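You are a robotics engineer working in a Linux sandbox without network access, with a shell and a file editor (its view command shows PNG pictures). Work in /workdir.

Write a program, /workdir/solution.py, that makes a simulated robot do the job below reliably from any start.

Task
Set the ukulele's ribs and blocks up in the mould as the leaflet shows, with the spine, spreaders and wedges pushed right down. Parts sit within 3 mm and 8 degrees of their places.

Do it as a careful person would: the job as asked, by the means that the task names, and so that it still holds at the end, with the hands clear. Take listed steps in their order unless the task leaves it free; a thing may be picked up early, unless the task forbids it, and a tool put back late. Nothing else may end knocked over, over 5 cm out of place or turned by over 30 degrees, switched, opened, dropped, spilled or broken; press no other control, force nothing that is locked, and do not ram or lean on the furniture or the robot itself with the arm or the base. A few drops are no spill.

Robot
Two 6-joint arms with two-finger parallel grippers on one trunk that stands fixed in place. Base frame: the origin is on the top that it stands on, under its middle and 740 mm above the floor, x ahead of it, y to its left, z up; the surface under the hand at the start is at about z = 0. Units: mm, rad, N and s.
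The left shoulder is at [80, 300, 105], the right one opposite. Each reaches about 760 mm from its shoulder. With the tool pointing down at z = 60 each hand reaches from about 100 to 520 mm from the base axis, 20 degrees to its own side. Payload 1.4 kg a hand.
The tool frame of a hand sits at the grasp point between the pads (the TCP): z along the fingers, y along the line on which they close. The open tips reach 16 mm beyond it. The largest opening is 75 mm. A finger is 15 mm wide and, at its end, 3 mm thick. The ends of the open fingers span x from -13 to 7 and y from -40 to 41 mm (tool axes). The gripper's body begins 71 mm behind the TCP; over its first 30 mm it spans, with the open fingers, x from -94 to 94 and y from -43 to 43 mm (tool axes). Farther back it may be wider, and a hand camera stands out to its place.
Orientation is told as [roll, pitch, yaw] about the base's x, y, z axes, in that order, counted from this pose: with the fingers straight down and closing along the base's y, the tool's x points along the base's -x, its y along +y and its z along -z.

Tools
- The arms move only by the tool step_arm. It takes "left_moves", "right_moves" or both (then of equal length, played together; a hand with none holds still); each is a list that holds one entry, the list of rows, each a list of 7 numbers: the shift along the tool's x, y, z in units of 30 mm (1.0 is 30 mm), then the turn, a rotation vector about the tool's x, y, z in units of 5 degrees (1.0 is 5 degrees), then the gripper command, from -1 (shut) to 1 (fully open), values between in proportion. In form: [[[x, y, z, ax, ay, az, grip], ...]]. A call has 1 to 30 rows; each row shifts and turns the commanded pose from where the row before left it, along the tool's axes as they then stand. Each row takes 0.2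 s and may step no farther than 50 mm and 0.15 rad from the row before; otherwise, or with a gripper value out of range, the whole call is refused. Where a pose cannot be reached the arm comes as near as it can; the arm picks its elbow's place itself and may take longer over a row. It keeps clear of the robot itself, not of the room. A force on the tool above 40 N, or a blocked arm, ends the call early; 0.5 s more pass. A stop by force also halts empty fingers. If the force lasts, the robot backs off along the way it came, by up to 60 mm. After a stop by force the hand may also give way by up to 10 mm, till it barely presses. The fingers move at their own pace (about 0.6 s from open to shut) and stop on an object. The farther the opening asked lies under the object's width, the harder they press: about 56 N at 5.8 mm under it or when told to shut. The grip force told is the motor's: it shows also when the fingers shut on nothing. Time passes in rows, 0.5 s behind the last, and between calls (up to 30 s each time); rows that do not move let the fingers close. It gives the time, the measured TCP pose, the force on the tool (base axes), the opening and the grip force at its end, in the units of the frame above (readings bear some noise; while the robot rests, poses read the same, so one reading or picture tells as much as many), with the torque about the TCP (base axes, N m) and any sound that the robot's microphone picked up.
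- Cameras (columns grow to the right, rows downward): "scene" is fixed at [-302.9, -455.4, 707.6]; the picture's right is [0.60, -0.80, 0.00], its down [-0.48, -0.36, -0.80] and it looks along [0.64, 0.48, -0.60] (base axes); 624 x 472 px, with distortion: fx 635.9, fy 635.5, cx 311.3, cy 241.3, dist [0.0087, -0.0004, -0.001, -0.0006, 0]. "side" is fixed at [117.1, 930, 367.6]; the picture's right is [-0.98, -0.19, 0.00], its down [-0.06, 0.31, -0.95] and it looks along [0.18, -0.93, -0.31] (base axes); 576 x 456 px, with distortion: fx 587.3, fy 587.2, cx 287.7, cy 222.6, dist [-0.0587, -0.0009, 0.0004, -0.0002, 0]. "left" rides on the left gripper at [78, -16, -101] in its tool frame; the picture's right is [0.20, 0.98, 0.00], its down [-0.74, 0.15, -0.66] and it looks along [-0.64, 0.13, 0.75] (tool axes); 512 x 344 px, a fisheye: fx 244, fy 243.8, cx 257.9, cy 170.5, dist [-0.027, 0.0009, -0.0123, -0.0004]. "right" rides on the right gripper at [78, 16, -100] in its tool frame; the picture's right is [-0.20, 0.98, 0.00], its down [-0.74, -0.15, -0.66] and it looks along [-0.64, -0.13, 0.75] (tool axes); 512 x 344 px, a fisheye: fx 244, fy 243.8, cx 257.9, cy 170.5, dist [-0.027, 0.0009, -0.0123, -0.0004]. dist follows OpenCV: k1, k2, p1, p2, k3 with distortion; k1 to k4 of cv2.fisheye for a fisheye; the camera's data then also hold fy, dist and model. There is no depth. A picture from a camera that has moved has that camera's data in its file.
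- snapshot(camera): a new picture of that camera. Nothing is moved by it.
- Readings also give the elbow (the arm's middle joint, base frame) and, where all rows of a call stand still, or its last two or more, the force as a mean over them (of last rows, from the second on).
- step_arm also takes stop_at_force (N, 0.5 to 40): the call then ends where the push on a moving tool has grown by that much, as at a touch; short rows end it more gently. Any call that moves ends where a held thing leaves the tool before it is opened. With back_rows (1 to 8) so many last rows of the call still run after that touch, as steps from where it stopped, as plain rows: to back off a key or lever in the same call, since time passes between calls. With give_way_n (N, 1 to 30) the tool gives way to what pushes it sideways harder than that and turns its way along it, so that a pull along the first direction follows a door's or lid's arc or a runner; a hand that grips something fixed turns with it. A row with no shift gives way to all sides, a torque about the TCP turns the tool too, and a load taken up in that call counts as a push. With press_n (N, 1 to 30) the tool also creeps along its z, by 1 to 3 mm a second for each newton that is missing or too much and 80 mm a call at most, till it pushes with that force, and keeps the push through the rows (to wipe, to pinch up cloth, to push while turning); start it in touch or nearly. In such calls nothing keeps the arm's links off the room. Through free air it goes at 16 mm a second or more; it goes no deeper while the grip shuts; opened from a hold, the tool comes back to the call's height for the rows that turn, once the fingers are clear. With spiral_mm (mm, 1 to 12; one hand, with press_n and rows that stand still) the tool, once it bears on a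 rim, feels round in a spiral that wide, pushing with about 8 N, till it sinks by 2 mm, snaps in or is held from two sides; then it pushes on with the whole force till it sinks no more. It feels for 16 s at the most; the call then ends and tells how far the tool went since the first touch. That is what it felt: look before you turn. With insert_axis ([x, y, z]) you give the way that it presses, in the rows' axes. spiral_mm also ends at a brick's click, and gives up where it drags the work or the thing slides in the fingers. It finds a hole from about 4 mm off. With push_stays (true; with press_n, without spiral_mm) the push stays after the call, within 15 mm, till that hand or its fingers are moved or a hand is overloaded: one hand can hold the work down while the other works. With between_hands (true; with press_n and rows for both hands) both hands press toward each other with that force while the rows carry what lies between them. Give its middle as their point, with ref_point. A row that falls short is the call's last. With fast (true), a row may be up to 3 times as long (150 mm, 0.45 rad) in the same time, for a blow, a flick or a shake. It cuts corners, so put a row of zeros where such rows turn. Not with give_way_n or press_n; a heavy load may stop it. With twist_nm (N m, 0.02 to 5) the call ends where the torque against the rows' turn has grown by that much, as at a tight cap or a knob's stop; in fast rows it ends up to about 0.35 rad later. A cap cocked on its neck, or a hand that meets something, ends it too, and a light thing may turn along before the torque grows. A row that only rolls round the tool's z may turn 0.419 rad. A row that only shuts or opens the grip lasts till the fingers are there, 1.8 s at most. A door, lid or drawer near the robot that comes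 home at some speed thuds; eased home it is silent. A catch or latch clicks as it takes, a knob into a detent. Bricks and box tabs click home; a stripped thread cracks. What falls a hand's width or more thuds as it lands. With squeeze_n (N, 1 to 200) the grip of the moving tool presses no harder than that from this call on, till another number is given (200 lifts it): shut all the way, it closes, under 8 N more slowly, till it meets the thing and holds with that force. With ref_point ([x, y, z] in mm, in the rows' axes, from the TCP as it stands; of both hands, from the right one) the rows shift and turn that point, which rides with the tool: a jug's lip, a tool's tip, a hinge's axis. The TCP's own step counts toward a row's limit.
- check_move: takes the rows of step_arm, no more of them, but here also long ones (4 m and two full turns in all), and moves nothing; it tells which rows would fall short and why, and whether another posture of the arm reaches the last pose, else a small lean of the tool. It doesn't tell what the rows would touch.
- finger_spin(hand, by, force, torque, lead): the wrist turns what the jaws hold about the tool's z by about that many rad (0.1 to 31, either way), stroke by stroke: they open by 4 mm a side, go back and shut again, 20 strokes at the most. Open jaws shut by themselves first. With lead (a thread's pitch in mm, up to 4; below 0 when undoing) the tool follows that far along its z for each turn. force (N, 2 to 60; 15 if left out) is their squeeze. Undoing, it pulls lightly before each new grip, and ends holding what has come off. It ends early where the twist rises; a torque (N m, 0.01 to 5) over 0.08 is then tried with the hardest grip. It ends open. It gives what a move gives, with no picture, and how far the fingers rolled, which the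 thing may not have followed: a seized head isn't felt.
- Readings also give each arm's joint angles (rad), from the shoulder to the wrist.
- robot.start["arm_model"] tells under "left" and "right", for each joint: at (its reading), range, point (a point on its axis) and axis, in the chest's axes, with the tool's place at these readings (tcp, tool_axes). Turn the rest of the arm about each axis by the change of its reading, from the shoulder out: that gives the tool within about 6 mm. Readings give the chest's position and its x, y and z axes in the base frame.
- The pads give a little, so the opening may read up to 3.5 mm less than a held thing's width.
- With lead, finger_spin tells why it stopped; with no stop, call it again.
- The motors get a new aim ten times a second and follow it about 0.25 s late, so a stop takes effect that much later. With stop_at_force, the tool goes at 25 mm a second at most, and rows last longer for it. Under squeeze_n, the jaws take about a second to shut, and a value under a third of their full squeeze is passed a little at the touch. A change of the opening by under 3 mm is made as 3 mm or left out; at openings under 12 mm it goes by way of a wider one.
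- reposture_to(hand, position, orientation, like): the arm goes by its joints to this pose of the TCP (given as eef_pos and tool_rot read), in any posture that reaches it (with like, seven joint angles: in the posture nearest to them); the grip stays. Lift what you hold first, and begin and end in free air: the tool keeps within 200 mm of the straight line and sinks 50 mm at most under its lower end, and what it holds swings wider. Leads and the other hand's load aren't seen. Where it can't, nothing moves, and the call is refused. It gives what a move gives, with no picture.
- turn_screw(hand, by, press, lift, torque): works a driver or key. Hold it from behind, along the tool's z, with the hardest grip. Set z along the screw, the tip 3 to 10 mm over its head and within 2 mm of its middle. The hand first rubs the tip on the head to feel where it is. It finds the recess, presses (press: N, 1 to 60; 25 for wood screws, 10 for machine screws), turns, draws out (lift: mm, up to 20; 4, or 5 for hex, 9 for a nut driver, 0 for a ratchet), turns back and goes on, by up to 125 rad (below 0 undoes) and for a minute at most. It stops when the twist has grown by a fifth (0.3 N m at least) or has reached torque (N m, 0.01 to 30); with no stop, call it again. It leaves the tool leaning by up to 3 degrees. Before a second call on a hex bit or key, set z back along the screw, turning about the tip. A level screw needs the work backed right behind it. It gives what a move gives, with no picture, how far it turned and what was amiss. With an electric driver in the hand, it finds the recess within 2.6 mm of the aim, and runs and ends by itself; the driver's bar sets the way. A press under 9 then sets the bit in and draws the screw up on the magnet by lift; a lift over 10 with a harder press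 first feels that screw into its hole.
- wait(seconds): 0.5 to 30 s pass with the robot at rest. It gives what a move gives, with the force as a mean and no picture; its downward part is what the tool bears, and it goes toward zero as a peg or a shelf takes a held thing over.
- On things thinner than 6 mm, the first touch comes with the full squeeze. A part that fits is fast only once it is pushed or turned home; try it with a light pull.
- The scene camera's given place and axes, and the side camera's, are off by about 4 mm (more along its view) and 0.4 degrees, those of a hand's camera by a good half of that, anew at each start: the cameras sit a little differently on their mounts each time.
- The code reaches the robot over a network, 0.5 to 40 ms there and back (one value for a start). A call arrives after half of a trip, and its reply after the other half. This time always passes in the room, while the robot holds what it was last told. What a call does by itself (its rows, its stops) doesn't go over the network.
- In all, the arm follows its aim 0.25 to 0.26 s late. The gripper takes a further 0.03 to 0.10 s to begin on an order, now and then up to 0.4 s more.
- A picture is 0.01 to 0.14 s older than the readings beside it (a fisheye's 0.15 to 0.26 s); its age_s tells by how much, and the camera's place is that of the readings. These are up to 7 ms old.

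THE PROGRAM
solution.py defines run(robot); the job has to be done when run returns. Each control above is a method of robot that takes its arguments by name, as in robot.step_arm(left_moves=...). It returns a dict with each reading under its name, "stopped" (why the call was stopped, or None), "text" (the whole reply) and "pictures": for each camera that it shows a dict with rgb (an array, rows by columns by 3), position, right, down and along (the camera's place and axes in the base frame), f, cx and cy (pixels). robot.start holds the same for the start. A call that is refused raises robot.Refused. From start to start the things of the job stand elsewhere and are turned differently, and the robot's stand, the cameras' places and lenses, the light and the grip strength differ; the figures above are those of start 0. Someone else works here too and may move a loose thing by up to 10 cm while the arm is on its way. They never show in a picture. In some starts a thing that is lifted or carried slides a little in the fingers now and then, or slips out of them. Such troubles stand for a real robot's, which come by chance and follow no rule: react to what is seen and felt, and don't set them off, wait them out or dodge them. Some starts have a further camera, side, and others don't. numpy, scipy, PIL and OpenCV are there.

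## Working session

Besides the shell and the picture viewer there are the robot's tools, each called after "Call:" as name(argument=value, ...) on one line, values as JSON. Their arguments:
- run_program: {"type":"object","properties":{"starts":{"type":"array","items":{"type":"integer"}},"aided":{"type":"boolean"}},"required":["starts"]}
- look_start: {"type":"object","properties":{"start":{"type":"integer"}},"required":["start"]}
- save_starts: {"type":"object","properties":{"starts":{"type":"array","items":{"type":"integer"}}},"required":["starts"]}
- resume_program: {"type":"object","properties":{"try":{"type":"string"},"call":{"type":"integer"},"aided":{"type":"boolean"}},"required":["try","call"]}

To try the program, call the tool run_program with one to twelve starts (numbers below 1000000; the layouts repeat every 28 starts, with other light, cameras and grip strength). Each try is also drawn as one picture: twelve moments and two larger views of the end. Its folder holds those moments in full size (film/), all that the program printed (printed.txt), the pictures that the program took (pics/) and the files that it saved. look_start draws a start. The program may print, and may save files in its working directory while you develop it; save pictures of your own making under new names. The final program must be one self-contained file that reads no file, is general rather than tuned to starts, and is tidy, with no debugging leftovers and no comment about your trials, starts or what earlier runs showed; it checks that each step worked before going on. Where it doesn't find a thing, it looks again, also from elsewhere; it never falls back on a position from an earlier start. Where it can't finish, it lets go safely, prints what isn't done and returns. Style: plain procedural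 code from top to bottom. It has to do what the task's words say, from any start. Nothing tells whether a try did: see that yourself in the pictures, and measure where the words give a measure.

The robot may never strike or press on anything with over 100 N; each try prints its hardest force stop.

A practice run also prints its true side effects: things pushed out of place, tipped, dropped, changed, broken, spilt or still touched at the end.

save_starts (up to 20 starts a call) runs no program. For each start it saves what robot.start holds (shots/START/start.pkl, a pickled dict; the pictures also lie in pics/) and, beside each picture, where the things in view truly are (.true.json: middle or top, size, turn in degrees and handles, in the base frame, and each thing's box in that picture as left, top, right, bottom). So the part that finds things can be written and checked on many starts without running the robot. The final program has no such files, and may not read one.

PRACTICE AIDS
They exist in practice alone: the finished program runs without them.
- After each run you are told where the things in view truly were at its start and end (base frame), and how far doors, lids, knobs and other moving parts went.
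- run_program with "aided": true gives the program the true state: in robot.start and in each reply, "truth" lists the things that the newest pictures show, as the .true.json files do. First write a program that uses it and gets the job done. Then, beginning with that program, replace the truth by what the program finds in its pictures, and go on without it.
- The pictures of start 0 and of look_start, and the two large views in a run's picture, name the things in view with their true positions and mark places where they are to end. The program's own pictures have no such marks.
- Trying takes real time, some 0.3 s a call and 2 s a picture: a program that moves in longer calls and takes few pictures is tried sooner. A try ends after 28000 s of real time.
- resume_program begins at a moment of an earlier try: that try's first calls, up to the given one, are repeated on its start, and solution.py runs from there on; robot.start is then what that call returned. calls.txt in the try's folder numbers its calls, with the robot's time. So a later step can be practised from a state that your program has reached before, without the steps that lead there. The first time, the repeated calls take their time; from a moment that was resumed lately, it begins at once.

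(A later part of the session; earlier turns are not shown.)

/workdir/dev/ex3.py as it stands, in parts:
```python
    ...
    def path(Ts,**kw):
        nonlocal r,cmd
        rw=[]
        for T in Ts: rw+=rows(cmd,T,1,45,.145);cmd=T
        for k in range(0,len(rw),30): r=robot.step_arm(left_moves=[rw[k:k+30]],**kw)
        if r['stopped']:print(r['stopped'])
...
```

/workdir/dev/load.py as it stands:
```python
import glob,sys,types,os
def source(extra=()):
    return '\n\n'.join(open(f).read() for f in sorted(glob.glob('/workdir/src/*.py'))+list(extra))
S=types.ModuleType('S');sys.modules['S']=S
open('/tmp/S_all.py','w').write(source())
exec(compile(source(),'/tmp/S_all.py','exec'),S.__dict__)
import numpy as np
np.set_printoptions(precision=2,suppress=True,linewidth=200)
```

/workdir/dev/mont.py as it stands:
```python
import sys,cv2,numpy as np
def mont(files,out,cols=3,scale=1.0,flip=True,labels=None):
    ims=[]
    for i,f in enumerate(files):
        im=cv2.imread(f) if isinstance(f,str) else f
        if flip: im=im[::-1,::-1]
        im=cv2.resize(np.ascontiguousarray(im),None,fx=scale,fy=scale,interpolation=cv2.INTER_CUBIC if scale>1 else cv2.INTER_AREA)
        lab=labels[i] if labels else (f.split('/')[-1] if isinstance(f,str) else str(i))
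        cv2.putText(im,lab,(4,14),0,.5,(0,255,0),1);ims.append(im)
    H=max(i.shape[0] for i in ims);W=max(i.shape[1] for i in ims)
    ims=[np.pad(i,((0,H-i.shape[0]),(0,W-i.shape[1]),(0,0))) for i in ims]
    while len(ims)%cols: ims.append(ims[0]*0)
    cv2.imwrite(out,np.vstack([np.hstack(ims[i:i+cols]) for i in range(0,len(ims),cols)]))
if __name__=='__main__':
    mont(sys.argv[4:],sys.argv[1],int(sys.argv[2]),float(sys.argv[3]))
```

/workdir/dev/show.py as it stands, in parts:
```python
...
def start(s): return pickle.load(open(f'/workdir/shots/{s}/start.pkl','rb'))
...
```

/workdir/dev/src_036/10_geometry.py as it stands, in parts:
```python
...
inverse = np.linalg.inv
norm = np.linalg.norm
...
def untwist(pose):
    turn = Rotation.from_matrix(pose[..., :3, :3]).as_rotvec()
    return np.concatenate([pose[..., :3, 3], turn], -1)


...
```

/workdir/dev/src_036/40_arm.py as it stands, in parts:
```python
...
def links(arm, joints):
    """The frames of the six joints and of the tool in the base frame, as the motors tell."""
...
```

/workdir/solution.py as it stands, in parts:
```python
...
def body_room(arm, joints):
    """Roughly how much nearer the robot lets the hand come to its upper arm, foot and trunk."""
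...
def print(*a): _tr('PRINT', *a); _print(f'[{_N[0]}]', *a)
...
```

```bash
cd /workdir; ls runs | tail -30; cut -c1-220 runs/038_start101/trace.txt | head -80
```

```text
031_start1
032_start84
032_start86
032_start88
032_start89
032_start90
032_start91
033_start91
034_start91
035_start102
035_start116
035_start119
035_start92
035_start93
035_start94
036_start100
036_start101
036_start103
036_start104
036_start105
036_start106
036_start107
036_start95
036_start96
036_start97
036_start98
036_start99
037_start97
038_start101
039_start97
[92] == checkpoint t 210.6 right rib
[92] PLAN right rib left cost 3.3 tilt 16 tcp [-30.6 -25.3  56.5] open 23 w 2.6 src [  -1. -188.    0.] tgt [  0. -50.  14.   0.]
[98] PRINT Trouble while setting the right rib: the fingers did not get round it.
[99] CHECK_ASSEMBLY
[101]   check left rib q0.67/193   0.3   0.0   0.4  -0.1   0.2  -0.4
[101] SEATED left rib   0.3   0.0   0.0   0.0   0.0  -0.4 t 227.8
[101] ASSEMBLY OK
[101] == checkpoint t 227.8 right rib
[101] PLAN right rib left cost 3.4 tilt 16 tcp [-30.6 -25.3  56.5] open 23 w 2.6 src [   0. -190.   -0.] tgt [  0. -50.  14.   0.]
[111]    watch  -1.1 -139.5  32.9  -1.2  -1.5   6.7 q0.72/311 op3.0 [-3  8 -3] ih   1.1   0.4   3.9   0.6  -1.2   0.4
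[111] TAKEN right rib off plan  -2.6   1.5   2.7  -0.6  -1.4   7.0 op 3.0
[113]    watch  -1.4   0.6  61.7  -0.2   0.7  -0.3 q0.68/529 op3.0 [ 2 -5  2] ih 
[113]   gate rise 54.8 aside [ 2.2 -4. ]
[115]    watch   1.2  -2.1  66.1  -3.9  -1.8  -0.1 q0.72/581 op3.0 [ 2 -5  1] ih 
[117]    watch   3.4  -4.0  65.8  -4.4  -2.3   0.3 q0.74/588 op3.0 [-2  4 -2] ih 
[119]    watch   2.8  -1.9  55.4  -3.3  -2.0   0.0 q0.70/566 op3.0 [0 0 3] ih 
[119]   -> passed
[119]   gate rise 35.6 aside [ 2.2 -2.2]
[121]    watch   2.1  -3.6  45.9  -3.7  -1.8  -0.3 q0.70/567 op3.0 [ 2 -5  1] ih 
[123]    watch   1.2  -1.7  38.2  -4.2  -1.7   0.2 q0.69/547 op3.0 [ 1 -5  2] ih 
[128]    watch  -0.4   0.8  25.6  -0.1   0.7   0.6 q0.67/501 op3.0 [ 1  4 -1] ih 
[128]   -> passed
[132]    watch  -0.6  -0.8   1.9  -0.8  -0.3   0.6 q0.65/485 op3.0 [1 0 4] ih 
[133] PRINT    [133] REACH ["left hand out of reach, approached as far as the arm can: row 1 (row 1: the arm can't take that pose from this posture; short by 0.0 mm and 0.087 rad)"]
[133] PRINT Trouble while setting the right rib: the hand fell short of a pose.
[138]    watch  11.1 322.6  31.6   0.1   1.7  66.9 q0.00/0 FREE op12.2 [ 0 -1  1] ih 
[140]    watch  17.1 327.4  -5.5  -0.1  -0.1  66.5 q0.00/0 FREE op12.2 [ 1 -1  2] ih 
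[144] LETGO q0.12/164  15.4 281.7  -1.2  -0.3  -0.4 -114.6
[144] CHECK_ASSEMBLY
[146]   check left rib q0.60/292  -0.0  -0.1   0.5   1.1  -0.2  -0.3
[146] SEATED left rib  -0.0  -0.1   0.0   0.0   0.0  -0.3 t 296.7
[146] ASSEMBLY OK
[146] == checkpoint t 296.7 right rib
[146] FIND_AGAIN right rib
[154] FOUND [('right rib', None), ('neck block', (11, -215, -108, 0.53)), ('tail block', (-48, 278, 178, 0.63)), ('spine', (79, -298, -5, 0.52)), ('long spreader', (129, 274, -3, 0.58)), ('short spreader', (-257, -182, 1
[183] FOUND [('right rib', None), ('neck block', (11, -215, -108, 0.53)), ('tail block', (-48, 278, 178, 0.63)), ('spine', (79, -298, -5, 0.52)), ('long spreader', (129, 274, -3, 0.58)), ('short spreader', (-257, -182, 1
[183] PRINT Trouble while setting the right rib: the right rib was not found.
[183] CHECK_ASSEMBLY
[185]   check left rib q0.62/251  -0.0   0.2   0.4   0.9   0.2  -0.1
[185] SEATED left rib  -0.0   0.2   0.0   0.0   0.0  -0.1 t 403.1
[185] ASSEMBLY OK
[185] == checkpoint t 403.1 right rib
[185] FIND_AGAIN right rib
[195] FOUND [('right rib', None), ('neck block', (11, -215, -108, 0.53)), ('tail block', (-48, 278, 178, 0.63)), ('spine', (79, -298, -5, 0.52)), ('long spreader', (129, 274, -3, 0.58)), ('short spreader', (-257, -182, 1
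[223] FOUND [('right rib', None), ('neck block', (11, -215, -108, 0.53)), ('tail block', (-48, 278, 178, 0.63)), ('spine', (79, -298, -5, 0.52)), ('long spreader', (129, 274, -3, 0.58)), ('short spreader', (-257, -182, 1
[223] PRINT Trouble while setting the right rib: the right rib was not found.
[223] CHECK_ASSEMBLY
[225]   check left rib q0.60/256  -0.0   0.4   0.5   1.4   0.3   0.1
[225] SEATED left rib  -0.0   0.4   0.0   0.0   0.0   0.1 t 517.0
[225] ASSEMBLY OK
[225] == checkpoint t 517.0 right rib
[225] FIND_AGAIN right rib
[235] FOUND [('right rib', None), ('neck block', (11, -215, -108, 0.53)), ('tail block', (-48, 278, 178, 0.63)), ('spine', (79, -298, -5, 0.52)), ('long spreader', (129, 274, -3, 0.58)), ('short spreader', (-257, -182, 1
[263] FOUND [('right rib', None), ('neck block', (11, -215, -108, 0.53)), ('tail block', (-48, 278, 178, 0.63)), ('spine', (79, -298, -5, 0.52)), ('long spreader', (129, 274, -3, 0.58)), ('short spreader', (-257, -182, 1
[263] PRINT Trouble while setting the right rib: the right rib was not found.
[263] CHECK_ASSEMBLY
[265]   check left rib q0.60/252   0.2   0.2   0.5   1.0   0.3  -0.0
[265] SEATED left rib   0.2   0.2   0.0   0.0   0.0  -0.0 t 630.7
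[265] ASSEMBLY OK
[265] == checkpoint t 630.7 right rib
[265] FIND_AGAIN right rib
[275] FOUND [('right rib', None), ('neck block', (11, -215, -108, 0.53)), ('tail block', (-48, 278, 178, 0.63)), ('spine', (79, -298, -5, 0.52)), ('long spreader', (129, 274, -3, 0.58)), ('short spreader', (-257, -182, 1
[304] FOUND [('right rib', None), ('neck block', (11, -215, -108, 0.53)), ('tail block', (-48, 278, 178, 0.63)), ('spine', (79, -298, -5, 0.52)), ('long spreader', (129, 274, -3, 0.58)), ('short spreader', (-257, -182, 1
[304] PRINT Trouble while setting the right rib: the right rib was not found.
[304] CHECK_ASSEMBLY
[306]   check left rib q0.61/251   0.3   0.6   0.2   1.2   0.5   0.1
[306] SEATED left rib   0.3   0.6   0.0   0.0   0.0   0.2 t 747.0
[306] ASSEMBLY OK
[306] == checkpoint t 747.0 right rib
[306] FIND_AGAIN right rib
[316] FOUND [('right rib', None), ('neck block', (11, -215, -108, 0.53)), ('tail block', (-48, 278, 178, 0.63)), ('spine', (79, -298, -5, 0.52)), ('long spreader', (129, 274, -3, 0.58)), ('short spreader', (-257, -182, 1
[344] FOUND [('right rib', None), ('neck block', (11, -215, -108, 0.53)), ('tail block', (-48, 278, 178, 0.63)), ('spine', (79, -298, -5, 0.52)), ('long spreader', (129, 274, -3, 0.58)), ('short spreader', (-257, -182, 1
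[344] PRINT Trouble while setting the right rib: the right rib was not found.
[344] CHECK_ASSEMBLY
[347]   check left rib q0.60/247   0.1   0.4   0.6   1.0   0.5   0.1
[347] SEATED left rib   0.1   0.4   0.0   0.0   0.0   0.2 t 867.5
[347] ASSEMBLY OK
[347] == checkpoint t 867.5 right rib
[347] FIND_AGAIN right rib
[357] FOUND [('right rib', None), ('neck block', (11, -215, -108, 0.53)), ('tail block', (-48, 278, 178, 0.63)), ('spine', (79, -298, -5, 0.52)), ('long spreader', (129, 274, -3, 0.58)), ('short spreader', (-257, -182, 1
```

```bash
cd /workdir; ls dev; cat dev/build.py; cat dev/full.py 2>/dev/null || ls dev/*full*; cat dev/show.py
```

```text
__pycache__
ba0.py
ba2.pkl
base0.py
build.py
bundle.py
cam0.py
cand.pkl
ed.py
edge0.py
ex10.py
ex11.py
ex12.py
ex13.py
ex14.py
ex2.py
ex3.py
ex4.py
ex5.py
ex6.py
ex7.py
ex8.py
ex9.py
exlib.py
full.py
gstat.py
kin0.py
load.py
mont.py
mould0.py
parts0.py
reach2.pkl
reach_s.pkl
resume.txt
show.py
src_036
summ.py
t1.py
t10.py
t11.py
t12.py
t13.py
t2.py
t20.py
t21.py
t22.py
t23.py
t24.py
t25.py
t26.py
t27.py
t3.py
t30.py
t31.py
t4.py
t40.py
t41.py
t42.py
t43.py
t5.py
t50.py
t51.py
t52.py
t53.py
t54.py
t55.py
t6.py
t7.py
t8.py
t9.py
tail.py
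import sys,glob
s='\n\n'.join(open(f).read() for f in sorted(glob.glob('/workdir/src/*.py'))+['/workdir/dev/'+a+'.py' for a in sys.argv[1:]])
compile(s,'solution.py','exec');open('/workdir/solution.py','w').write(s);print(len(s.split('\n')),'lines')
import builtins,dis,types
ns={};exec(compile(s,'solution.py','exec'),ns)
def walk(c):
    for i in dis.get_instructions(c):
        if i.opname=='LOAD_GLOBAL' and i.argval not in ns and not hasattr(builtins,i.argval):print('UNDEFINED',i.argval,'in',c.co_name)
    for k in c.co_consts:
        if isinstance(k,types.CodeType):walk(k)
walk(compile(s,'solution.py','exec'))
for f in sorted(glob.glob('/workdir/src/*.py')):
    for n,l in enumerate(open(f)):
        if len(l)>101:print('LONG',f[13:],n+1)
# ---- dev: whole run with a trace ----
_VERBOSE = False
_T = []
def _tr(*a): _T.append(f'[{_N[0]}] ' + ' '.join(str(x) for x in a))
_print = print
def print(*a): _tr('PRINT', *a); _print(f'[{_N[0]}]', *a)
def _wrap(name, before=None, after=None):
    f = globals()[name]
    def g(*a, **k):
        if before: before(*a, **k)
        r = f(*a, **k)
        if after: after(r, *a, **k)
        return r
    globals()[name] = g
def _F(job, arm): return np.array(job.reply[arm.name + '_wrist_force']).round().astype(int)
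def _plan(r, job, part):
    h = (r.target @ r.hold); tilt = np.degrees(np.arccos(-h[2, 2]))
    _tr('PLAN', part.name, r.arm.name, f'cost {r.cost:.1f} tilt {tilt:.0f}{" sidling" * bool(r.sidling)} tcp', r.hold[:3, 3].round(1), 'open', round(r.opening), 'w', round(r.width, 1), 'src', _six(r.source)[[0, 1, 5]].round(), 'tgt', _six(r.target)[[0, 1, 2, 5]].round())
_wrap('plan_move', after=_plan)
def _watch(r, job, arm, touching=False):
    p = arm.held; v = _L['views'][-1]
    _tr('   watch', _fmt(_err(p.pose, p.goal)), f'q{v["quality"]:.2f}/{v["count"]:.0f}{"" if v["fixed"] else " FREE"} op{arm.opening:.1f}', _F(job, arm), 'ih', _fmt(_six(inverse(_IH[0]) @ arm.in_hand)) if _IH[0] is not None and np.abs(_IH[0] - arm.in_hand).max() > 1e-9 else '')
    if job.robot.truth: _tr('       truth', [(t['name'][:14], t['centre']) for t in (job.robot.truth['things'] if isinstance(job.robot.truth, dict) else job.robot.truth) if p.kind in t['name'] or 'spine' in t['name'] or 'rib' in t['name']])
    _IH[0] = arm.in_hand.copy()
_IH = [None]
def _w0(job, arm, touching=False): _IH[0] = arm.in_hand.copy()
_wrap('watch', _w0, _watch)
_wrap('take', after=lambda r, job, part, plan: _tr('TAKEN', part.name, 'off plan', _fmt(_six(plan.hold @ plan.arm.in_hand)), 'op', plan.arm.opening))
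_wrap('pass_gate', lambda job, arm, goal, gate, aside: _tr('  gate rise', round(gate.rise, 1), 'aside', np.round(aside, 1)), lambda r, *a: _tr('  ->', 'passed' if r else 'FAILED'))
_wrap('let_go', after=lambda r, job, arm: _tr('LETGO', f'q{r.quality:.2f}/{r.count:.0f}', _fmt(_six(r.pose))))
_wrap('check_seated', after=lambda r, job, arm, part, goal, found: _tr('SEATED', part.name, _fmt(_err(part.pose, goal)), 't', job.reply['t']))
_wrap('find_again', lambda job, thing: _tr('FIND_AGAIN', thing.name))
_wrap('find_missing', after=lambda r, job, *a: _tr('FOUND', [(t.name, None if t.pose is None else (*_six(t.pose)[[0, 1, 5]].round().astype(int).tolist(), round(float(getattr(t, 'likeness', 0)), 2))) for t in job.parts + job.holders if not t.seated]))
def _adv(job, part):
    if part.attempts == 1:
        if _LIMIT[0] == 0: raise SystemError('limit')
        _LIMIT[0] -= 1
    if all(a.held is None for a in job.arms):
        part.attempts -= 1; _checkpoint(job, part.name); part.attempts += 1
_wrap('advance', _adv)
_wrap('check_assembly', lambda job: _tr('CHECK_ASSEMBLY'), lambda r, job: _tr('ASSEMBLY OK'))
_wrap('check_seated', lambda job, arm, part, goal, found: _tr('  check', part.name, f'q{found.quality:.2f}/{found.count:.0f}', _fmt(_err(found.pose, goal))))
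def _checkpoint(job, tag):
    r = job.robot; job.robot = None
    _pk.dump((job, _N[0]), open(f'ck_{_N[0]:04d}_{tag.replace(" ", "_")}.pkl', 'wb')); job.robot = r
    _tr('== checkpoint t', job.reply['t'], tag)
_run = run
def run(robot):
    robot = _Robot(robot); t0 = _time.process_time()
    try:
        if robot.start['t'] > 1:
            job = _resume(robot); _J[0] = job
            for p, q in zip(job.parts, list_parts()): p.shape, p.goal, p.attempts, p.plan = q.shape, q.goal, 0, None
            globals().update(new_job=lambda robot: job, set_out=lambda job: None)
            _f, _s = find_missing, survey
            def s1(*a): globals()['survey'] = _s
            def f1(*a): globals()['find_missing'] = _f
            globals().update(survey=s1, find_missing=f1)
        _run(robot)
    except SystemError:
        pass
    except Exception:
        print(_tb.format_exc())
    finally:
        _print('calls', _N[0], 'cpu', round(_time.process_time() - t0), 't', _J[0].reply['t'])
        open('trace.txt', 'w').write('\n'.join(_T) + '\n'); _finish()
import load
from S import *
from mont import mont
import pickle,json,glob
def rgb(view):
    return np.clip(view.colours[...,:3]@np.linalg.inv(CHANNELS[:3]).T,0,255).astype(np.uint8)
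def draw(view,items,s=2,crop=None,blockers=None,flip=True,mask=False):
    """items: (shape,pose)"""
    im=rgb(view)[...,::-1].copy()
    if mask: im[view.usable==0]=im[view.usable==0]//2+np.array([60,0,60],np.uint8)
    im=cv2.resize(im,None,fx=s,fy=s,interpolation=cv2.INTER_CUBIC)
    B=[apply(T,h.faces) for h,T in items] if blockers is None else blockers
    for h,T in items:
        i=visible_edges(view,h,T,B)
        for u in np.round((project(view,apply(T,h.points[i]))+.5)*s-.5).astype(int): cv2.circle(im,(int(u[0]),int(u[1])),1 if s>2 else 0,(255,255,0),-1)
    if flip and view.lens['model']=='fisheye': im=im[::-1,::-1]
    if crop: im=im[int(crop[1]*s):int(crop[3]*s),int(crop[0]*s):int(crop[2]*s)]
    return np.ascontiguousarray(im)
def start(s): return pickle.load(open(f'/workdir/shots/{s}/start.pkl','rb'))
def truth(s):
    seen={}
    for f in sorted(glob.glob(f'/workdir/shots/{s%28}/pics/*.true.json')):
        for t in json.load(open(f))['things']: seen[(t['name'],tuple(t['centre']))]=t
    return list(seen.values())
def mouldxy(s):
    w=np.array([t['centre'] for t in truth(s) if 'wedge' in t['name']]).mean(0)
    return np.array([w[0]-65,w[1],0])
def six(T):
    v=untwist(T);return np.r_[v[:3],np.degrees(v[3:])]
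import os
def runlog(d): return pickle.load(open(f'/workdir/runs/{d}/log.pkl','rb'))
def logview(d,e,mask=True):
    f=picfiles(d)[e['n']]
    v=new_view(dict(e['lens'],rgb=cv2.imread(f)[...,::-1]),e['pose'])
    if mask:mask_gripper(v,e['mount'],e['opening'])
    v.fixed=e['fixed'];v.n=e['n'];v.tool=e['tool'];return v
@functools.lru_cache(None)
def picfiles(d):
    calls=[l.split() for l in open(f'/workdir/runs/{d}/calls.txt')];n=[int(c[0]) for c in calls if 'snapshot' in c[3]]
    F=sorted((f for f in glob.glob(f'/workdir/runs/{d}/pics/*.png') if int(os.path.basename(f).split('_')[0])>0),key=lambda f:int(os.path.basename(f).split('_')[0]))
    return dict(zip(n[::-1],F[::-1]))
def surveyviews(d):
    L={e['n']:e for e in runlog(d)['views']};V=[]
    for n,T,f in pickle.load(open(f'/workdir/runs/{d}/views.pkl','rb')):v=logview(d,L[n]);v.pose=T;v.fixed=f;V.append(v)
    return V,dict(L[n]['things'])
def truepose(s,key):
    t=[t for t in truth(s) if key in t['name']][0];c=np.array(t['centre'])-mouldxy(s);return shift(c[0],c[1])@spin(Z,np.radians(t['yaw']))
def grid(ims,cols,out='/workdir/v/a.png'):
    ims=list(ims)+[ims[0]*0]*(-len(ims)%cols);cv2.imwrite(out,np.vstack([np.hstack(ims[i:i+cols]) for i in range(0,len(ims),cols)]))
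@functools.lru_cache(None)
def shapes():
    P={p.name:p.shape for p in list_parts()};P.update(mould=mould_shape(),leaflet=leaflet_shape(),holder=block_shape(*HOLDER));P['wedge holder']=P['holder'];return P
def overlay(d,n,s=2,crop=None,only=None):
    e=[e for e in runlog(d)['views'] if e['n']==n][0];v=logview(d,e);H=shapes()
    its=[(H[k],T) for k,T in e['things'] if T is not None];B=[apply(T,h.faces) for h,T in its]
    if only is not None:its=[(H[k],T) for k,T in e['things'] if T is not None and any(o in k for o in only)]
    im=draw(v,its,s,crop,blockers=B);cv2.putText(im,str(n),(5,15),0,.5,(0,255,255),1);return im
```

```bash
cd /workdir/dev; cat > /tmp/q.py <<'E'
import pickle, numpy as np, glob, sys
sys.path.insert(0,'/workdir')
import solution as S
np.set_printoptions(precision=3, suppress=True, linewidth=200)
L=pickle.load(open('/workdir/runs/038_start101/log.pkl','rb'))
job=pickle.load(open(glob.glob('/workdir/runs/038_start101/ck_0101*')[0],'rb'))[0]
a=job.arms[0]
print(a.limits.T)
for m in L['moves']:
    if m['n']<135: print(m['n'],m['arm'],'cmd',m['cmd'],'q',m['q'],'F',np.round(m['F']),m['op'], 'body',S.body_room(a,m['cmd']).round())
E
python3 /tmp/q.py
```

```text
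[[-3.019 -1.536  0.035 -1.536 -1.536 -2.059]
 [ 2.583  2.059  3.054  1.536  1.536  2.059]]
93 left cmd [-1.209  0.768  0.864  1.412 -0.314  1.561] q [-1.203  0.739  0.89   1.393 -0.293  1.545] F [-2.  5. -0.] 22.4 body 186.0
95 left cmd [-1.184  0.805  0.961  1.309 -0.265  1.561] q [-1.188  0.77   0.968  1.315 -0.282  1.549] F [-1.  0.  2.] 22.4 body 182.0
97 left cmd [-1.205  0.81   0.976  1.286 -0.262  1.523] q [-1.199  0.781  0.973  1.295 -0.278  1.54 ] F [ 1. -0.  3.] 22.4 body 175.0
98 left cmd [-1.205  0.732  1.067  1.195 -0.262  1.52 ] q [-1.2    0.763  1.057  1.208 -0.278  1.534] F [ 3. -7.  1.] 22.4 body 175.0
99 left cmd [-1.205  0.802  0.903  1.356 -0.262  1.52 ] q [-1.2    0.777  0.928  1.336 -0.277  1.53 ] F [-2.  9. -3.] 22.4 body 181.0
100 left cmd [-0.642  0.075  1.648  1.114 -0.202  1.014] q [-0.651  0.1    1.641  1.128 -0.221  1.028] F [ 4. -3.  2.] 0.0 body 212.0
102 left cmd [-1.207  0.782  0.838  1.417 -0.31   1.566] q [-1.205  0.75   0.878  1.384 -0.294  1.546] F [-2.  8. -3.] 23.2 body 188.0
104 left cmd [-1.184  0.824  0.927  1.322 -0.259  1.567] q [-1.192  0.789  0.936  1.323 -0.277  1.554] F [-1. -0.  2.] 23.2 body 184.0
106 left cmd [-1.184  0.737  0.979  1.285 -0.304  1.52 ] q [-1.193  0.781  0.958  1.306 -0.286  1.532] F [ 2. -8.  2.] 23.2 body 188.0
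107 left cmd [-1.185  0.734  1.077  1.187 -0.303  1.56 ] q [-1.193  0.776  1.064  1.204 -0.287  1.542] F [ 3. -7.  1.] 23.2 body 181.0
108 left cmd [-1.185  0.734  1.077  1.187 -0.303  1.56 ] q [-1.192  0.768  1.071  1.197 -0.288  1.547] F [ 3. -7.  0.] 3.0 body 181.0
110 left cmd [-1.185  0.816  0.838  1.416 -0.303  1.56 ] q [-1.19   0.784  0.874  1.387 -0.286  1.551] F [-3.  8. -3.] 3.0 body 190.0
112 left cmd [-1.011  0.155  1.651  1.154 -0.243  1.87 ] q [-1.014  0.179  1.647  1.168 -0.254  1.862] F [ 2. -5.  2.] 3.0 body 166.0
114 left cmd [-1.011  0.091  1.723  1.068 -0.282  1.831] q [-1.015  0.111  1.72   1.081 -0.261  1.85 ] F [ 2. -5.  1.] 3.0 body 165.0
116 left cmd [-1.028  0.143  1.682  1.063 -0.283  1.829] q [-1.019  0.118  1.721  1.07  -0.263  1.847] F [-2.  4. -2.] 3.0 body 166.0
118 left cmd [-1.028  0.146  1.758  1.032 -0.282  1.871] q [-1.022  0.127  1.752  1.046 -0.266  1.853] F [-0. -0.  3.] 3.0 body 163.0
120 left cmd [-1.006  0.093  1.8    0.99  -0.24   1.877] q [-1.014  0.122  1.787  1.007 -0.257  1.858] F [ 2. -5.  1.] 3.0 body 164.0
122 left cmd [-1.005  0.091  1.838  0.951 -0.241  1.827] q [-1.015  0.117  1.825  0.972 -0.256  1.847] F [ 1. -5.  2.] 3.0 body 163.0
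124 left cmd [-1.012  0.085  1.858  0.98  -0.241  1.802] q [-1.016  0.106  1.843  0.956 -0.254  1.836] F [ 3. -6.  1.] 3.0 body 157.0
125 left cmd [-1.006  0.086  1.818  1.088 -0.268  1.842] q [-1.015  0.108  1.826  0.993 -0.254  1.845] F [ 1. -1. -3.] 3.0 body 160.0
126 left cmd [-1.006  0.091  1.869  1.04  -0.257  1.833] q [-1.015  0.101  1.848  0.966 -0.25   1.845] F [ 2. -7.  3.] 3.0 body 153.0
127 left cmd [-1.031  0.233  1.748  1.131 -0.242  1.798] q [-1.023  0.207  1.763  1.043 -0.252  1.838] F [ 1.  4. -1.] 3.0 body 149.0
129 left cmd [-1.034  0.257  1.879  0.912 -0.251  1.817] q [-1.032  0.226  1.842  0.937 -0.265  1.832] F [-0. -1. 10.] 3.0 body 138.0
130 left cmd [-1.032  0.2    1.861  0.779 -0.172  1.89 ] q [-1.024  0.209  1.856  0.911 -0.257  1.85 ] F [-1.  1.  5.] 3.0 body 151.0
131 left cmd [-1.034  0.247  1.872  0.956 -0.278  1.818] q [-1.031  0.215  1.855  0.923 -0.263  1.831] F [1. 0. 4.] 3.0 body 139.0
133 left cmd [-1.034  0.247  1.872  0.956 -0.278  1.818] q [-1.03   0.214  1.854  0.921 -0.266  1.832] F [-1.  1. -1.] 12.2 body 139.0
134 left cmd [-1.03   0.154  1.69   1.105 -0.266  1.832] q [-1.028  0.13   1.835  1.015 -0.267  1.834] F [-0. -0. -2.] 12.2 body 162.0
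```

```bash
cd /workdir; ls runs/038_start101 | head -20; sed -n '128,136p' runs/038_start101/calls.txt | cut -c1-600; grep -l REACH runs/*/printed.txt | head -20; grep -h REACH runs/*/printed.txt | cut -c1-260 | head -30
```

```text
calls.txt
ck_0092_right_rib.pkl
ck_0101_right_rib.pkl
ck_0146_right_rib.pkl
ck_0185_right_rib.pkl
ck_0225_right_rib.pkl
ck_0265_right_rib.pkl
ck_0306_right_rib.pkl
ck_0347_right_rib.pkl
film
film.png
log.pkl
pics
printed.txt
solution.py
trace.txt
128 259.7 s snapshot
129 262.9 s step_arm
130 264.4 s step_arm
131 266.1 s step_arm
132 266.2 s snapshot
133 267.9 s step_arm
134 270.0 s step_arm
135 271.0 s reposture_to
136 277.8 s step_arm
runs/029_start56/printed.txt
runs/029_start58/printed.txt
runs/029_start60/printed.txt
runs/029_start61/printed.txt
runs/029_start62/printed.txt
runs/036_start99/printed.txt
runs/038_start101/printed.txt
[330]    [330] REACH t: 534.8 left_eef_pos: [137.9, 455.6, 167.5] left_tool_rot: [-0.004, -0.393, 1.108] left_wrist_force: [1.8, 1.3, 2.4] left_wrist_torque: [0.1, 0.04, -0.02] left_opening: 24.4 left_grip_force: 0.1 left
[292]    [292] REACH t: 479.9 left_eef_pos: [131.5, 454.1, 167.0] left_tool_rot: [0.021, -0.384, 1.117] left_wrist_force: [0.9, 1.2, 1.4] left_wrist_torque: [0.02, -0.08, -0.05] left_opening: 24.2 left_grip_force: 0.0 lef
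[395]    [395] REACH t: 834.2 left_eef_pos: [49.3, 175.2, 81.2] left_tool_rot: [0.005, -0.161, 2.932] left_wrist_force: [-0.9, 1.2, 1.6] left_wrist_torque: [0.1, -0.03, 0.0] left_opening: 35.9 left_grip_force: 0.1 left_jo
[397]    [397] REACH t: 835.8 left_eef_pos: [49.4, 176.6, 78.8] left_tool_rot: [0.0, -0.159, 2.932] left_wrist_force: [0.0, -1.7, 2.4] left_wrist_torque: [0.11, -0.01, -0.05] left_opening: 35.9 left_grip_force: 0.1 left_j
[398]    [398] REACH t: 837.8 left_eef_pos: [49.1, 176.3, 79.1] left_tool_rot: [0.002, -0.159, 2.936] left_wrist_force: [0.4, -1.9, 2.4] left_wrist_torque: [0.05, 0.01, -0.03] left_opening: 35.9 left_grip_force: 0.0 left_
[401]    [401] REACH t: 841.6 left_eef_pos: [48.6, 170.8, 128.6] left_tool_rot: [0.024, -0.16, 2.929] left_wrist_force: [1.8, 1.7, -2.9] left_wrist_torque: [-0.12, 0.01, 0.0] left_opening: 35.9 left_grip_force: 0.1 left_j
[513]    [513] REACH t: 969.5 left_eef_pos: [94.0, 175.2, 67.4] left_tool_rot: [0.001, -0.107, -0.164] left_wrist_force: [-0.2, 1.0, -0.8] left_wrist_torque: [-0.05, 0.05, -0.01] left_opening: 36.3 left_grip_force: 0.0 le
[517]    [517] REACH t: 975.1 left_eef_pos: [102.2, 175.2, 159.1] left_tool_rot: [-0.034, -0.129, -0.127] left_wrist_force: [-1.8, 0.9, -3.5] left_wrist_torque: [-0.11, 0.0, 0.05] left_opening: 35.9 left_grip_force: 0.1 l
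[332]    [332] REACH t: 528.7 left_eef_pos: [99.9, 172.2, 57.7] left_tool_rot: [-0.105, -0.223, 0.476] left_wrist_force: [-2.7, 0.0, 2.6] left_wrist_torque: [0.03, 0.1, 0.02] left_opening: 36.2 left_grip_force: 0.1 left_j
[171]    [171] REACH t: 313.2 left_eef_pos: [161.3, 276.1, 101.4] left_tool_rot: [-0.063, -0.026, 1.236] left_wrist_force: [2.5, -0.3, 2.3] left_wrist_torque: [0.0, 0.08, 0.08] left_opening: 50.1 left_grip_force: 0.2 left
[172]    [172] REACH t: 314.2 left_eef_pos: [161.3, 276.1, 101.3] left_tool_rot: [-0.063, -0.026, 1.236] left_wrist_force: [2.3, -0.8, 3.1] left_wrist_torque: [0.05, 0.05, 0.06] left_opening: 50.1 left_grip_force: 0.1 lef
[175]    [175] REACH t: 318.0 left_eef_pos: [165.4, 278.8, 136.2] left_tool_rot: [-0.084, -0.038, 1.237] left_wrist_force: [-1.2, -1.3, -4.0] left_wrist_torque: [0.05, -0.03, 0.01] left_opening: 50.1 left_grip_force: 0.1 
[188]    [188] REACH t: 344.5 left_eef_pos: [165.3, 276.1, 94.2] left_tool_rot: [-0.068, -0.033, 1.253] left_wrist_force: [1.5, -1.0, 1.8] left_wrist_torque: [0.09, 0.07, 0.04] left_opening: 50.4 left_grip_force: 0.1 left
[191]    [191] REACH t: 349.1 left_eef_pos: [168.9, 277.2, 140.4] left_tool_rot: [-0.072, -0.035, 1.256] left_wrist_force: [-2.1, -1.8, -3.9] left_wrist_torque: [0.12, -0.07, 0.01] left_opening: 50.1 left_grip_force: 0.0 
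[212]    [212] REACH t: 389.1 left_eef_pos: [277.3, 113.3, 197.9] left_tool_rot: [-0.079, -0.094, 0.136] left_wrist_force: [-4.4, 2.4, -4.1] left_wrist_torque: [-0.06, -0.03, 0.02] left_opening: 28.7 left_grip_force: 57.2
[408]    [408] REACH ["left hand out of reach, approached as far as the arm can: row 8 (row 8: the arm can't take that pose from this posture; short by 8.0 mm and 0.052 rad)"]
[133]    [133] REACH ["left hand out of reach, approached as far as the arm can: row 1 (row 1: the arm can't take that pose from this posture; short by 0.0 mm and 0.087 rad)"]
```

```bash
cd /workdir; cp solution.py /tmp/sol_dev.py; cat > solution.py <<'E'
import numpy as np
def run(robot):
    print(robot.start.get('text','')[:900])
    def chk(tag, rows):
        r = robot.check_move(left_moves=[rows]); print(tag, '|', r['text'][:330].replace('\n', ' / '))
    for g in (-1, -0.68, 0, 1):
        chk(f'zero g={g}', [[0, 0, 0, 0, 0, 0, g]] * 3)
    for ax in range(6):
        for s in (-1, 1):
            row = [0.0] * 6 + [-0.68]; row[ax] = s * (0.15 if ax < 3 else 0.4)
            chk(f'ax{ax} {s}', [row] * 4)
    r = robot.step_arm(left_moves=[[[0, 0, 0, 0, 0, 0, -1]] * 3]); print(r['text'][:1500])
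    r = robot.step_arm(left_moves=[[[0, 0, 0, 0, 0, 0, -0.68]] * 3]); print(r['text'][:1500])
E
```

```text
(no output)
```

Call:
resume_program(try="038_start101", call=132)

```text
start 101: the program ran to its end; ended at 269 s after 18 calls; force stops 0; side effects: none; picture: runs/040_start101/film.png
truly, at the start (base frame, mm): bent mahogany rib middle [360.0, -60.0, 28.0], turned -90.0 degrees; bent mahogany rib middle [360.0, 300.0, 28.0], turned 90.0 degrees; wide neck block middle [372.0, -96.0, 36.0], turned -109.0 degrees; narrow tail block middle [313.0, 399.0, 36.0], turned -1.0 degrees; notched spine middle [439.0, -179.0, 20.0], turned -5.0 degrees; long spreader middle [489.0, 396.0, 24.0], turned -3.0 degrees; short spreader middle [103.0, -63.0, 24.0], turned 152.0 degrees; medium spreader middle [209.0, 388.0, 24.0], turned -16.0 degrees; walnut wedge middle [425.0, -32.0, 48.0], turned 0.0 degrees; walnut wedge middle [425.0, 272.0, 48.0], turned 0.0 degrees; brass thumb nut middle [278.0, 458.0, 5.0], turned -90.0 degrees; brass saddle middle [328.0, 456.0, 7.0], turned -90.0 degrees; brass thumb nut middle [278.0, 507.0, 5.0], turned -90.0 degrees; brass saddle middle [328.0, 504.0, 7.0], turned -90.0 degrees; brass thumb nut middle [278.0, 556.0, 5.0], turned -90.0 degrees; brass saddle middle [328.0, 552.0, 7.0], turned -90.0 degrees
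truly, at the end (base frame, mm): 
taken
zero g=-1 | every row is in reach
zero g=-0.68 | every row is in reach
zero g=0 | every row is in reach
zero g=1 | every row is in reach
ax0 -1 | every row is in reach
ax0 1 | every row is in reach
ax1 -1 | every row is in reach
ax1 1 | every row is in reach
ax2 -1 | every row is in reach
ax2 1 | every row is in reach
ax3 -1 | every row is in reach
ax3 1 | every row is in reach
ax4 -1 | every row is in reach
ax4 1 | every row is in reach
ax5 -1 | every row is in reach
ax5 1 | every row is in reach
t: 267.8
left_eef_pos: [319.6, 30.9, 78.9]
left_tool_rot: [0.08, 0.293, -2.831]
left_wrist_force: [-0.4, 0.4, 4.9]
left_mean force: [0.13, 0.41, 5.45]
left_wrist_torque: [-0.07, 0.4, -0.02]
left_opening: 3.0
left_grip_force: 50.5
left_joint angles: [1.031, 0.215, 0.0, 1.857, 0.922, 1.836, -1.831]
left_elbow: [99.0, 234.8, 362.9]
right_eef_pos: [136.2, -458.8, 172.7]
right_tool_rot: [-0.024, -0.393, -1.089]
right_wrist_force: [0.0, 0.3, 0.1]
right_mean force: [-0.16, 0.25, 0.21]
right_wrist_torque: [-0.05, -0.08, -0.01]
right_opening: 0.0
right_grip_force: 38.3
right_joint angles: [-1.103, -0.536, 0.0, 2.028, 1.257, 1.59, -0.012]
right_elbow: [8.1, -196.8, 332.1]
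left joints allow a turn about the tool's z of: [0.175, -4.014]
chest position: [0.1, 0.0, 104.8]
chest axes: [[1.0, 0.0, 0.0], [0.0, 1.0, 0.0], [0.0, 0.0, 1.0]]
t: 269.1
left_eef_pos: [320.8, 30.4, 80.1]
left_tool_rot: [0.084, 0.297, -2.829]
left_wrist_force: [-0.2, 0.2, -0.4]
left_mean force: [0.13, 0.95, -0.34]
left_wrist_torque: [-0.02, -0.03, 0.02]
left_opening: 12.2
left_grip_force: 0.1
left_joint angles: [1.03, 0.213, 0.0, 1.855, 0.92, 1.838, -1.833]
left_elbow: [99.0, 234.8, 362.9]
left hand out of reach, approached as far as the arm can: row 1 (row 1: the arm can't take that pose from this posture; short by 0.0 mm and 0.087 rad)
right_eef_pos: [136.1, -458.8, 172.7]
right_tool_rot: [-0.024, -0.393, -1.089]
right_wrist_force: [1.2, 0.1, 0.2]
right_mean force: [-0.07, 0.24, -0.35]
right_wrist_torque: [-0.02, -0.06, -0.01]
right_opening: 0.0
right_grip_force: 38.5
right_joint angles: [-1.103, -0.536, 0.0, 2.028, 1.257, 1.59, -0.012]
right_elbow: [8.1, -196.8, 332.1]
left joints allow a turn about the tool's z of: [0.175, -4.014]
chest position: [0.1, 0.0, 104.8]
chest axes: [[1.0, 0.0, 0.0], [0.0, 1.0, 0.0], [0.0, 0.0, 1.0]]
```

```bash
cd /workdir; cp /tmp/sol_dev.py /tmp/sol_dev_mod.py; cat > /tmp/q.py <<'E'
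import pickle, numpy as np, glob, sys
sys.path.insert(0,'/tmp')
import sol_dev_mod as S
np.set_printoptions(precision=3, suppress=True, linewidth=200)
job=pickle.load(open(glob.glob('/workdir/runs/038_start101/ck_0101*')[0],'rb'))[0]
rows=[]
for d in sorted(glob.glob('/workdir/runs/03[2-9]_*')):
    try: L=pickle.load(open(d+'/log.pkl','rb'))
    except Exception as e: continue
    M=L['moves']
    for p,m in zip(M,M[1:]):
        if p['arm']==m['arm'] and m['rows']==3 and m['op']>p['op']+4:
            a=job.arms[m['arm']=='right']
            c=S.links(a,m['cmd'])[-1]; q=S.links(a,p['q'])[-1];q2=S.links(a,m['q'])[-1]
            e=S.untwist(S.inverse(q)@c); e2=S.untwist(S.inverse(q)@q2)
            rows.append((np.linalg.norm(e[3:]),np.linalg.norm(e[:3]),np.linalg.norm(e2[:3]),m['q'][5],d[-12:],m['n']))
rows.sort(reverse=True)
print(len(rows))
for r in rows[:14]: print(np.round(r[:4],3),r[4:])
print(np.percentile([r[0] for r in rows],[10,50,90]),np.percentile([r[2] for r in rows],[10,50,90,99]))
print(sorted([(round(abs(r[3]),2),r[4],r[5]) for r in rows])[-10:])
E
python3 /tmp/q.py
```

```text
245
[ 0.1   25.421  2.632  1.025] ('036_start106', 403)
[ 0.092 24.783  0.906 -1.11 ] ('/035_start92', 379)
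[ 0.089 21.932  3.18   0.992] ('036_start105', 410)
[ 0.087 19.553  3.629 -0.454] ('/036_start98', 448)
[ 0.087 22.81   3.382  0.777] ('/036_start95', 281)
[ 0.084 25.912  2.326 -2.008] ('035_start102', 523)
[ 0.081 18.371  3.108  0.099] ('/032_start89', 126)
[ 0.08  20.37   1.729  1.832] ('038_start101', 133)
[ 0.077 24.394  5.954  0.922] ('035_start102', 376)
[ 0.076 23.757  5.138 -2.033] ('036_start104', 421)
[ 0.073 22.313  1.616 -1.802] ('/036_start97', 406)
[ 0.071 19.996  3.3    1.063] ('/035_start93', 614)
[ 0.07  14.52   1.118  0.766] ('036_start100', 302)
[ 0.069 17.478  0.616 -0.188] ('036_start103', 82)
[0.02  0.035 0.059] [ 0.343  1.703  4.448 14.017]
[(np.float64(1.75), '036_start103', 217), (np.float64(1.76), '/036_start97', 200), (np.float64(1.79), '036_start105', 219), (np.float64(1.8), '/036_start97', 406), (np.float64(1.83), '038_start101', 133), (np.float64(1.88), '036_start100', 448), (np.float64(1.92), '/032_start84', 369), (np.float64(1.96), '036_start105', 480), (np.float64(2.01), '035_start102', 523), (np.float64(2.03), '036_start104', 421)]
```

```bash
cd /workdir; cat > /tmp/q.py <<'E'
import pickle, numpy as np, glob, sys
sys.path.insert(0,'/tmp')
import sol_dev_mod as S
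np.set_printoptions(precision=3, suppress=True, linewidth=220)
job=pickle.load(open(glob.glob('/workdir/runs/038_start101/ck_0101*')[0],'rb'))[0]
rows=[]
for d in sorted(glob.glob('/workdir/runs/03[2-9]_*')):
    try: L=pickle.load(open(d+'/log.pkl','rb'))
    except Exception as e: continue
    M=L['moves']
    for p,m,nx in zip(M,M[1:],M[2:]):
        if p['arm']==m['arm'] and m['rows']==3 and m['op']>p['op']+4:
            a=job.arms[m['arm']=='right']
            c=S.links(a,m['cmd'])[-1]; q=S.links(a,p['q'])[-1];q2=S.links(a,m['q'])[-1]
            e=S.untwist(S.inverse(q)@c); e2=S.untwist(S.inverse(q)@q2)
            rows.append((np.linalg.norm(e[3:]),np.linalg.norm(e[:3]),np.linalg.norm(e2[:3]),d[-12:],m['n'],np.round(p['F'],1),np.round(m['F'],1),np.round(p['M'],2),np.round(m['M'],2),nx['cmd']-nx['q'], m['t']-p['t']))
rows.sort(reverse=True,key=lambda r:r[0])
for r in rows[:12]: print(np.round(r[:3],3),*r[3:])
print()
rows.sort(reverse=True,key=lambda r:r[2])
for r in rows[:8]: print(np.round(r[:3],3),*r[3:])
E
python3 /tmp/q.py
```

```text
[ 0.1   25.421  2.632] 036_start106 403 [-1.2  1.3 -2.6] [-0.2  0.7 -2.4] [-0.03  0.1   0.02] [-0.03  0.13  0.02] [-0.007  0.028 -0.035  0.037 -0.018  0.012] 2.0
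[ 0.092 24.783  0.906] /035_start92 379 [ 1.2  0.6 -2. ] [ 1.2  0.9 -1.8] [ 0.03  0.08 -0.08] [ 0.03  0.09 -0.03] [-0.007 -0.037 -0.018  0.022  0.017 -0.013] 1.7999999999999545
[ 0.089 21.932  3.18 ] 036_start105 410 [ 0.8 -1.7 -1.9] [ 0.5 -0.7 -1.8] [ 0.03 -0.01 -0.16] [ 0.01  0.12 -0.09] [ 0.006 -0.041 -0.006  0.006 -0.015 -0.011] 1.3999999999999773
[ 0.087 19.553  3.629] /036_start98 448 [ 0.5 -1.8 -1.5] [ 1.9 -1.8 -0.7] [-0.06  0.07  0.04] [0.   0.08 0.04] [-0.008  0.014 -0.006  0.009 -0.02   0.009] 1.2000000000000455
[ 0.087 22.81   3.382] /036_start95 281 [-2.  -1.1 -2.3] [-1.1 -0.2 -2.3] [-0.02 -0.08  0.01] [0.02 0.13 0.02] [ 0.003 -0.028 -0.022  0.019 -0.019  0.009] 2.0
[ 0.084 25.912  2.326] 035_start102 523 [ 2.3 -1.4 -2.1] [ 3.2 -0.6 -0.3] [ 0.07 -0.03 -0.08] [ 0.1   0.07 -0.06] [ 0.002 -0.026 -0.039  0.031  0.019 -0.007] 2.0
[ 0.081 18.371  3.108] /032_start89 126 [-1.3 -0.2 -2.6] [ 0.5  0.6 -2.5] [-0.07  0.11 -0.13] [-0.01  0.08 -0.03] [ 0.005 -0.035 -0.012  0.016  0.018 -0.009] 1.4000000000000057
[ 0.08  20.37   1.729] 038_start101 133 [0.9 0.2 4.1] [-0.8  0.7 -1.3] [-0.09  0.36  0.05] [-0.01 -0.03 -0.02] [-0.003  0.024 -0.145  0.09   0.001 -0.002] 1.7999999999999545
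[ 0.077 24.394  5.954] 035_start102 376 [ 2.5  5.3 -0.6] [2.3 4.6 0.4] [-0.03  0.14 -0.03] [-0.05  0.06 -0.06] [-0.005  0.023 -0.012  0.024  0.01  -0.012] 1.5
[ 0.076 23.757  5.138] 036_start104 421 [ 2.5  0.6 -3.2] [ 2.8  0.4 -1.6] [ 0.03  0.02 -0.07] [ 0.08  0.03 -0.05] [-0.009 -0.027 -0.025  0.02   0.015 -0.011] 2.199999999999932
[ 0.073 22.313  1.616] /036_start97 406 [ 0.1 -0.5 -2.3] [ 0.3 -0.5 -1.9] [ 0.08  0.04 -0.1 ] [ 0.09  0.03 -0.07] [ 0.006 -0.022 -0.038  0.032  0.018 -0.011] 2.199999999999932
[ 0.071 19.996  3.3  ] /035_start93 614 [ 0.7  0.8 -2.9] [ 1.9 -0.4 -2.4] [-0.04  0.06 -0.04] [-0.02  0.07 -0.05] [-0.01  -0.016 -0.032  0.015 -0.021 -0.019] 1.8999999999999773

[ 0.067 28.168 16.545] 036_start101 360 [-0.8 -0.1  9.7] [-0.2 -0.1  1.3] [ 0.04  0.19 -0.02] [0.   0.06 0.01] [ 0.001 -0.034 -0.029  0.03  -0.016  0.011] 1.3999999999999773
[ 0.047 26.863 16.073] 036_start101 206 [ 3.  -3.4 12.3] [-0.1  1.3  0.9] [0.06 0.37 0.03] [ 0.1  -0.07  0.07] [-0.007  0.03  -0.045  0.037  0.012  0.013] 1.400000000000034
[ 0.056 27.282 14.296] 036_start101 495 [ 2.2 -0.8  9.6] [ 0.7 -0.6  2. ] [ 0.2  -0.06 -0.06] [ 0.01  0.06 -0.04] [ 0.    -0.024 -0.04   0.031 -0.005 -0.009] 1.1000000000000227
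[ 0.06  30.625 13.662] 036_start101 426 [ 3.1 -3.1 13. ] [0.  2.2 3.4] [ 0.4   0.99 -0.16] [0.12 0.13 0.  ] [-0.008  0.029 -0.028  0.02  -0.014  0.012] 1.1000000000000227
[ 0.039 20.603 11.067] 036_start105 299 [-0.1  0.6  9.7] [ 1.  -0.6  2.2] [-0.43  0.11  0.04] [0.   0.08 0.05] [ 0.008 -0.031 -0.018  0.013 -0.021  0.016] 1.8999999999999773
[ 0.018 15.949  8.737] 036_start100 448 [-0.7 -2.2  7.8] [-1.  -0.1  1. ] [0.4  0.33 0.07] [ 0.    0.07 -0.01] [-0.001 -0.018 -0.024  0.021 -0.011 -0.006] 1.2999999999999545
[ 0.043 27.117  8.065] /036_start95 340 [-0.1 -2.   8.2] [1.3 0.3 2.7] [-0.31 -0.11  0.  ] [-0.12  0.   -0.01] [ 0.008  0.023 -0.013  0.017 -0.019  0.009] 2.0
[ 0.067 17.78   7.336] /032_start86 159 [-6.  -5.2 -1.1] [-2.8 -2.3 -0.4] [ 0.05 -0.14 -0.06] [ 0.06 -0.05 -0.03] [-0.008  0.024 -0.009  0.013 -0.014 -0.014] 1.400000000000034
```

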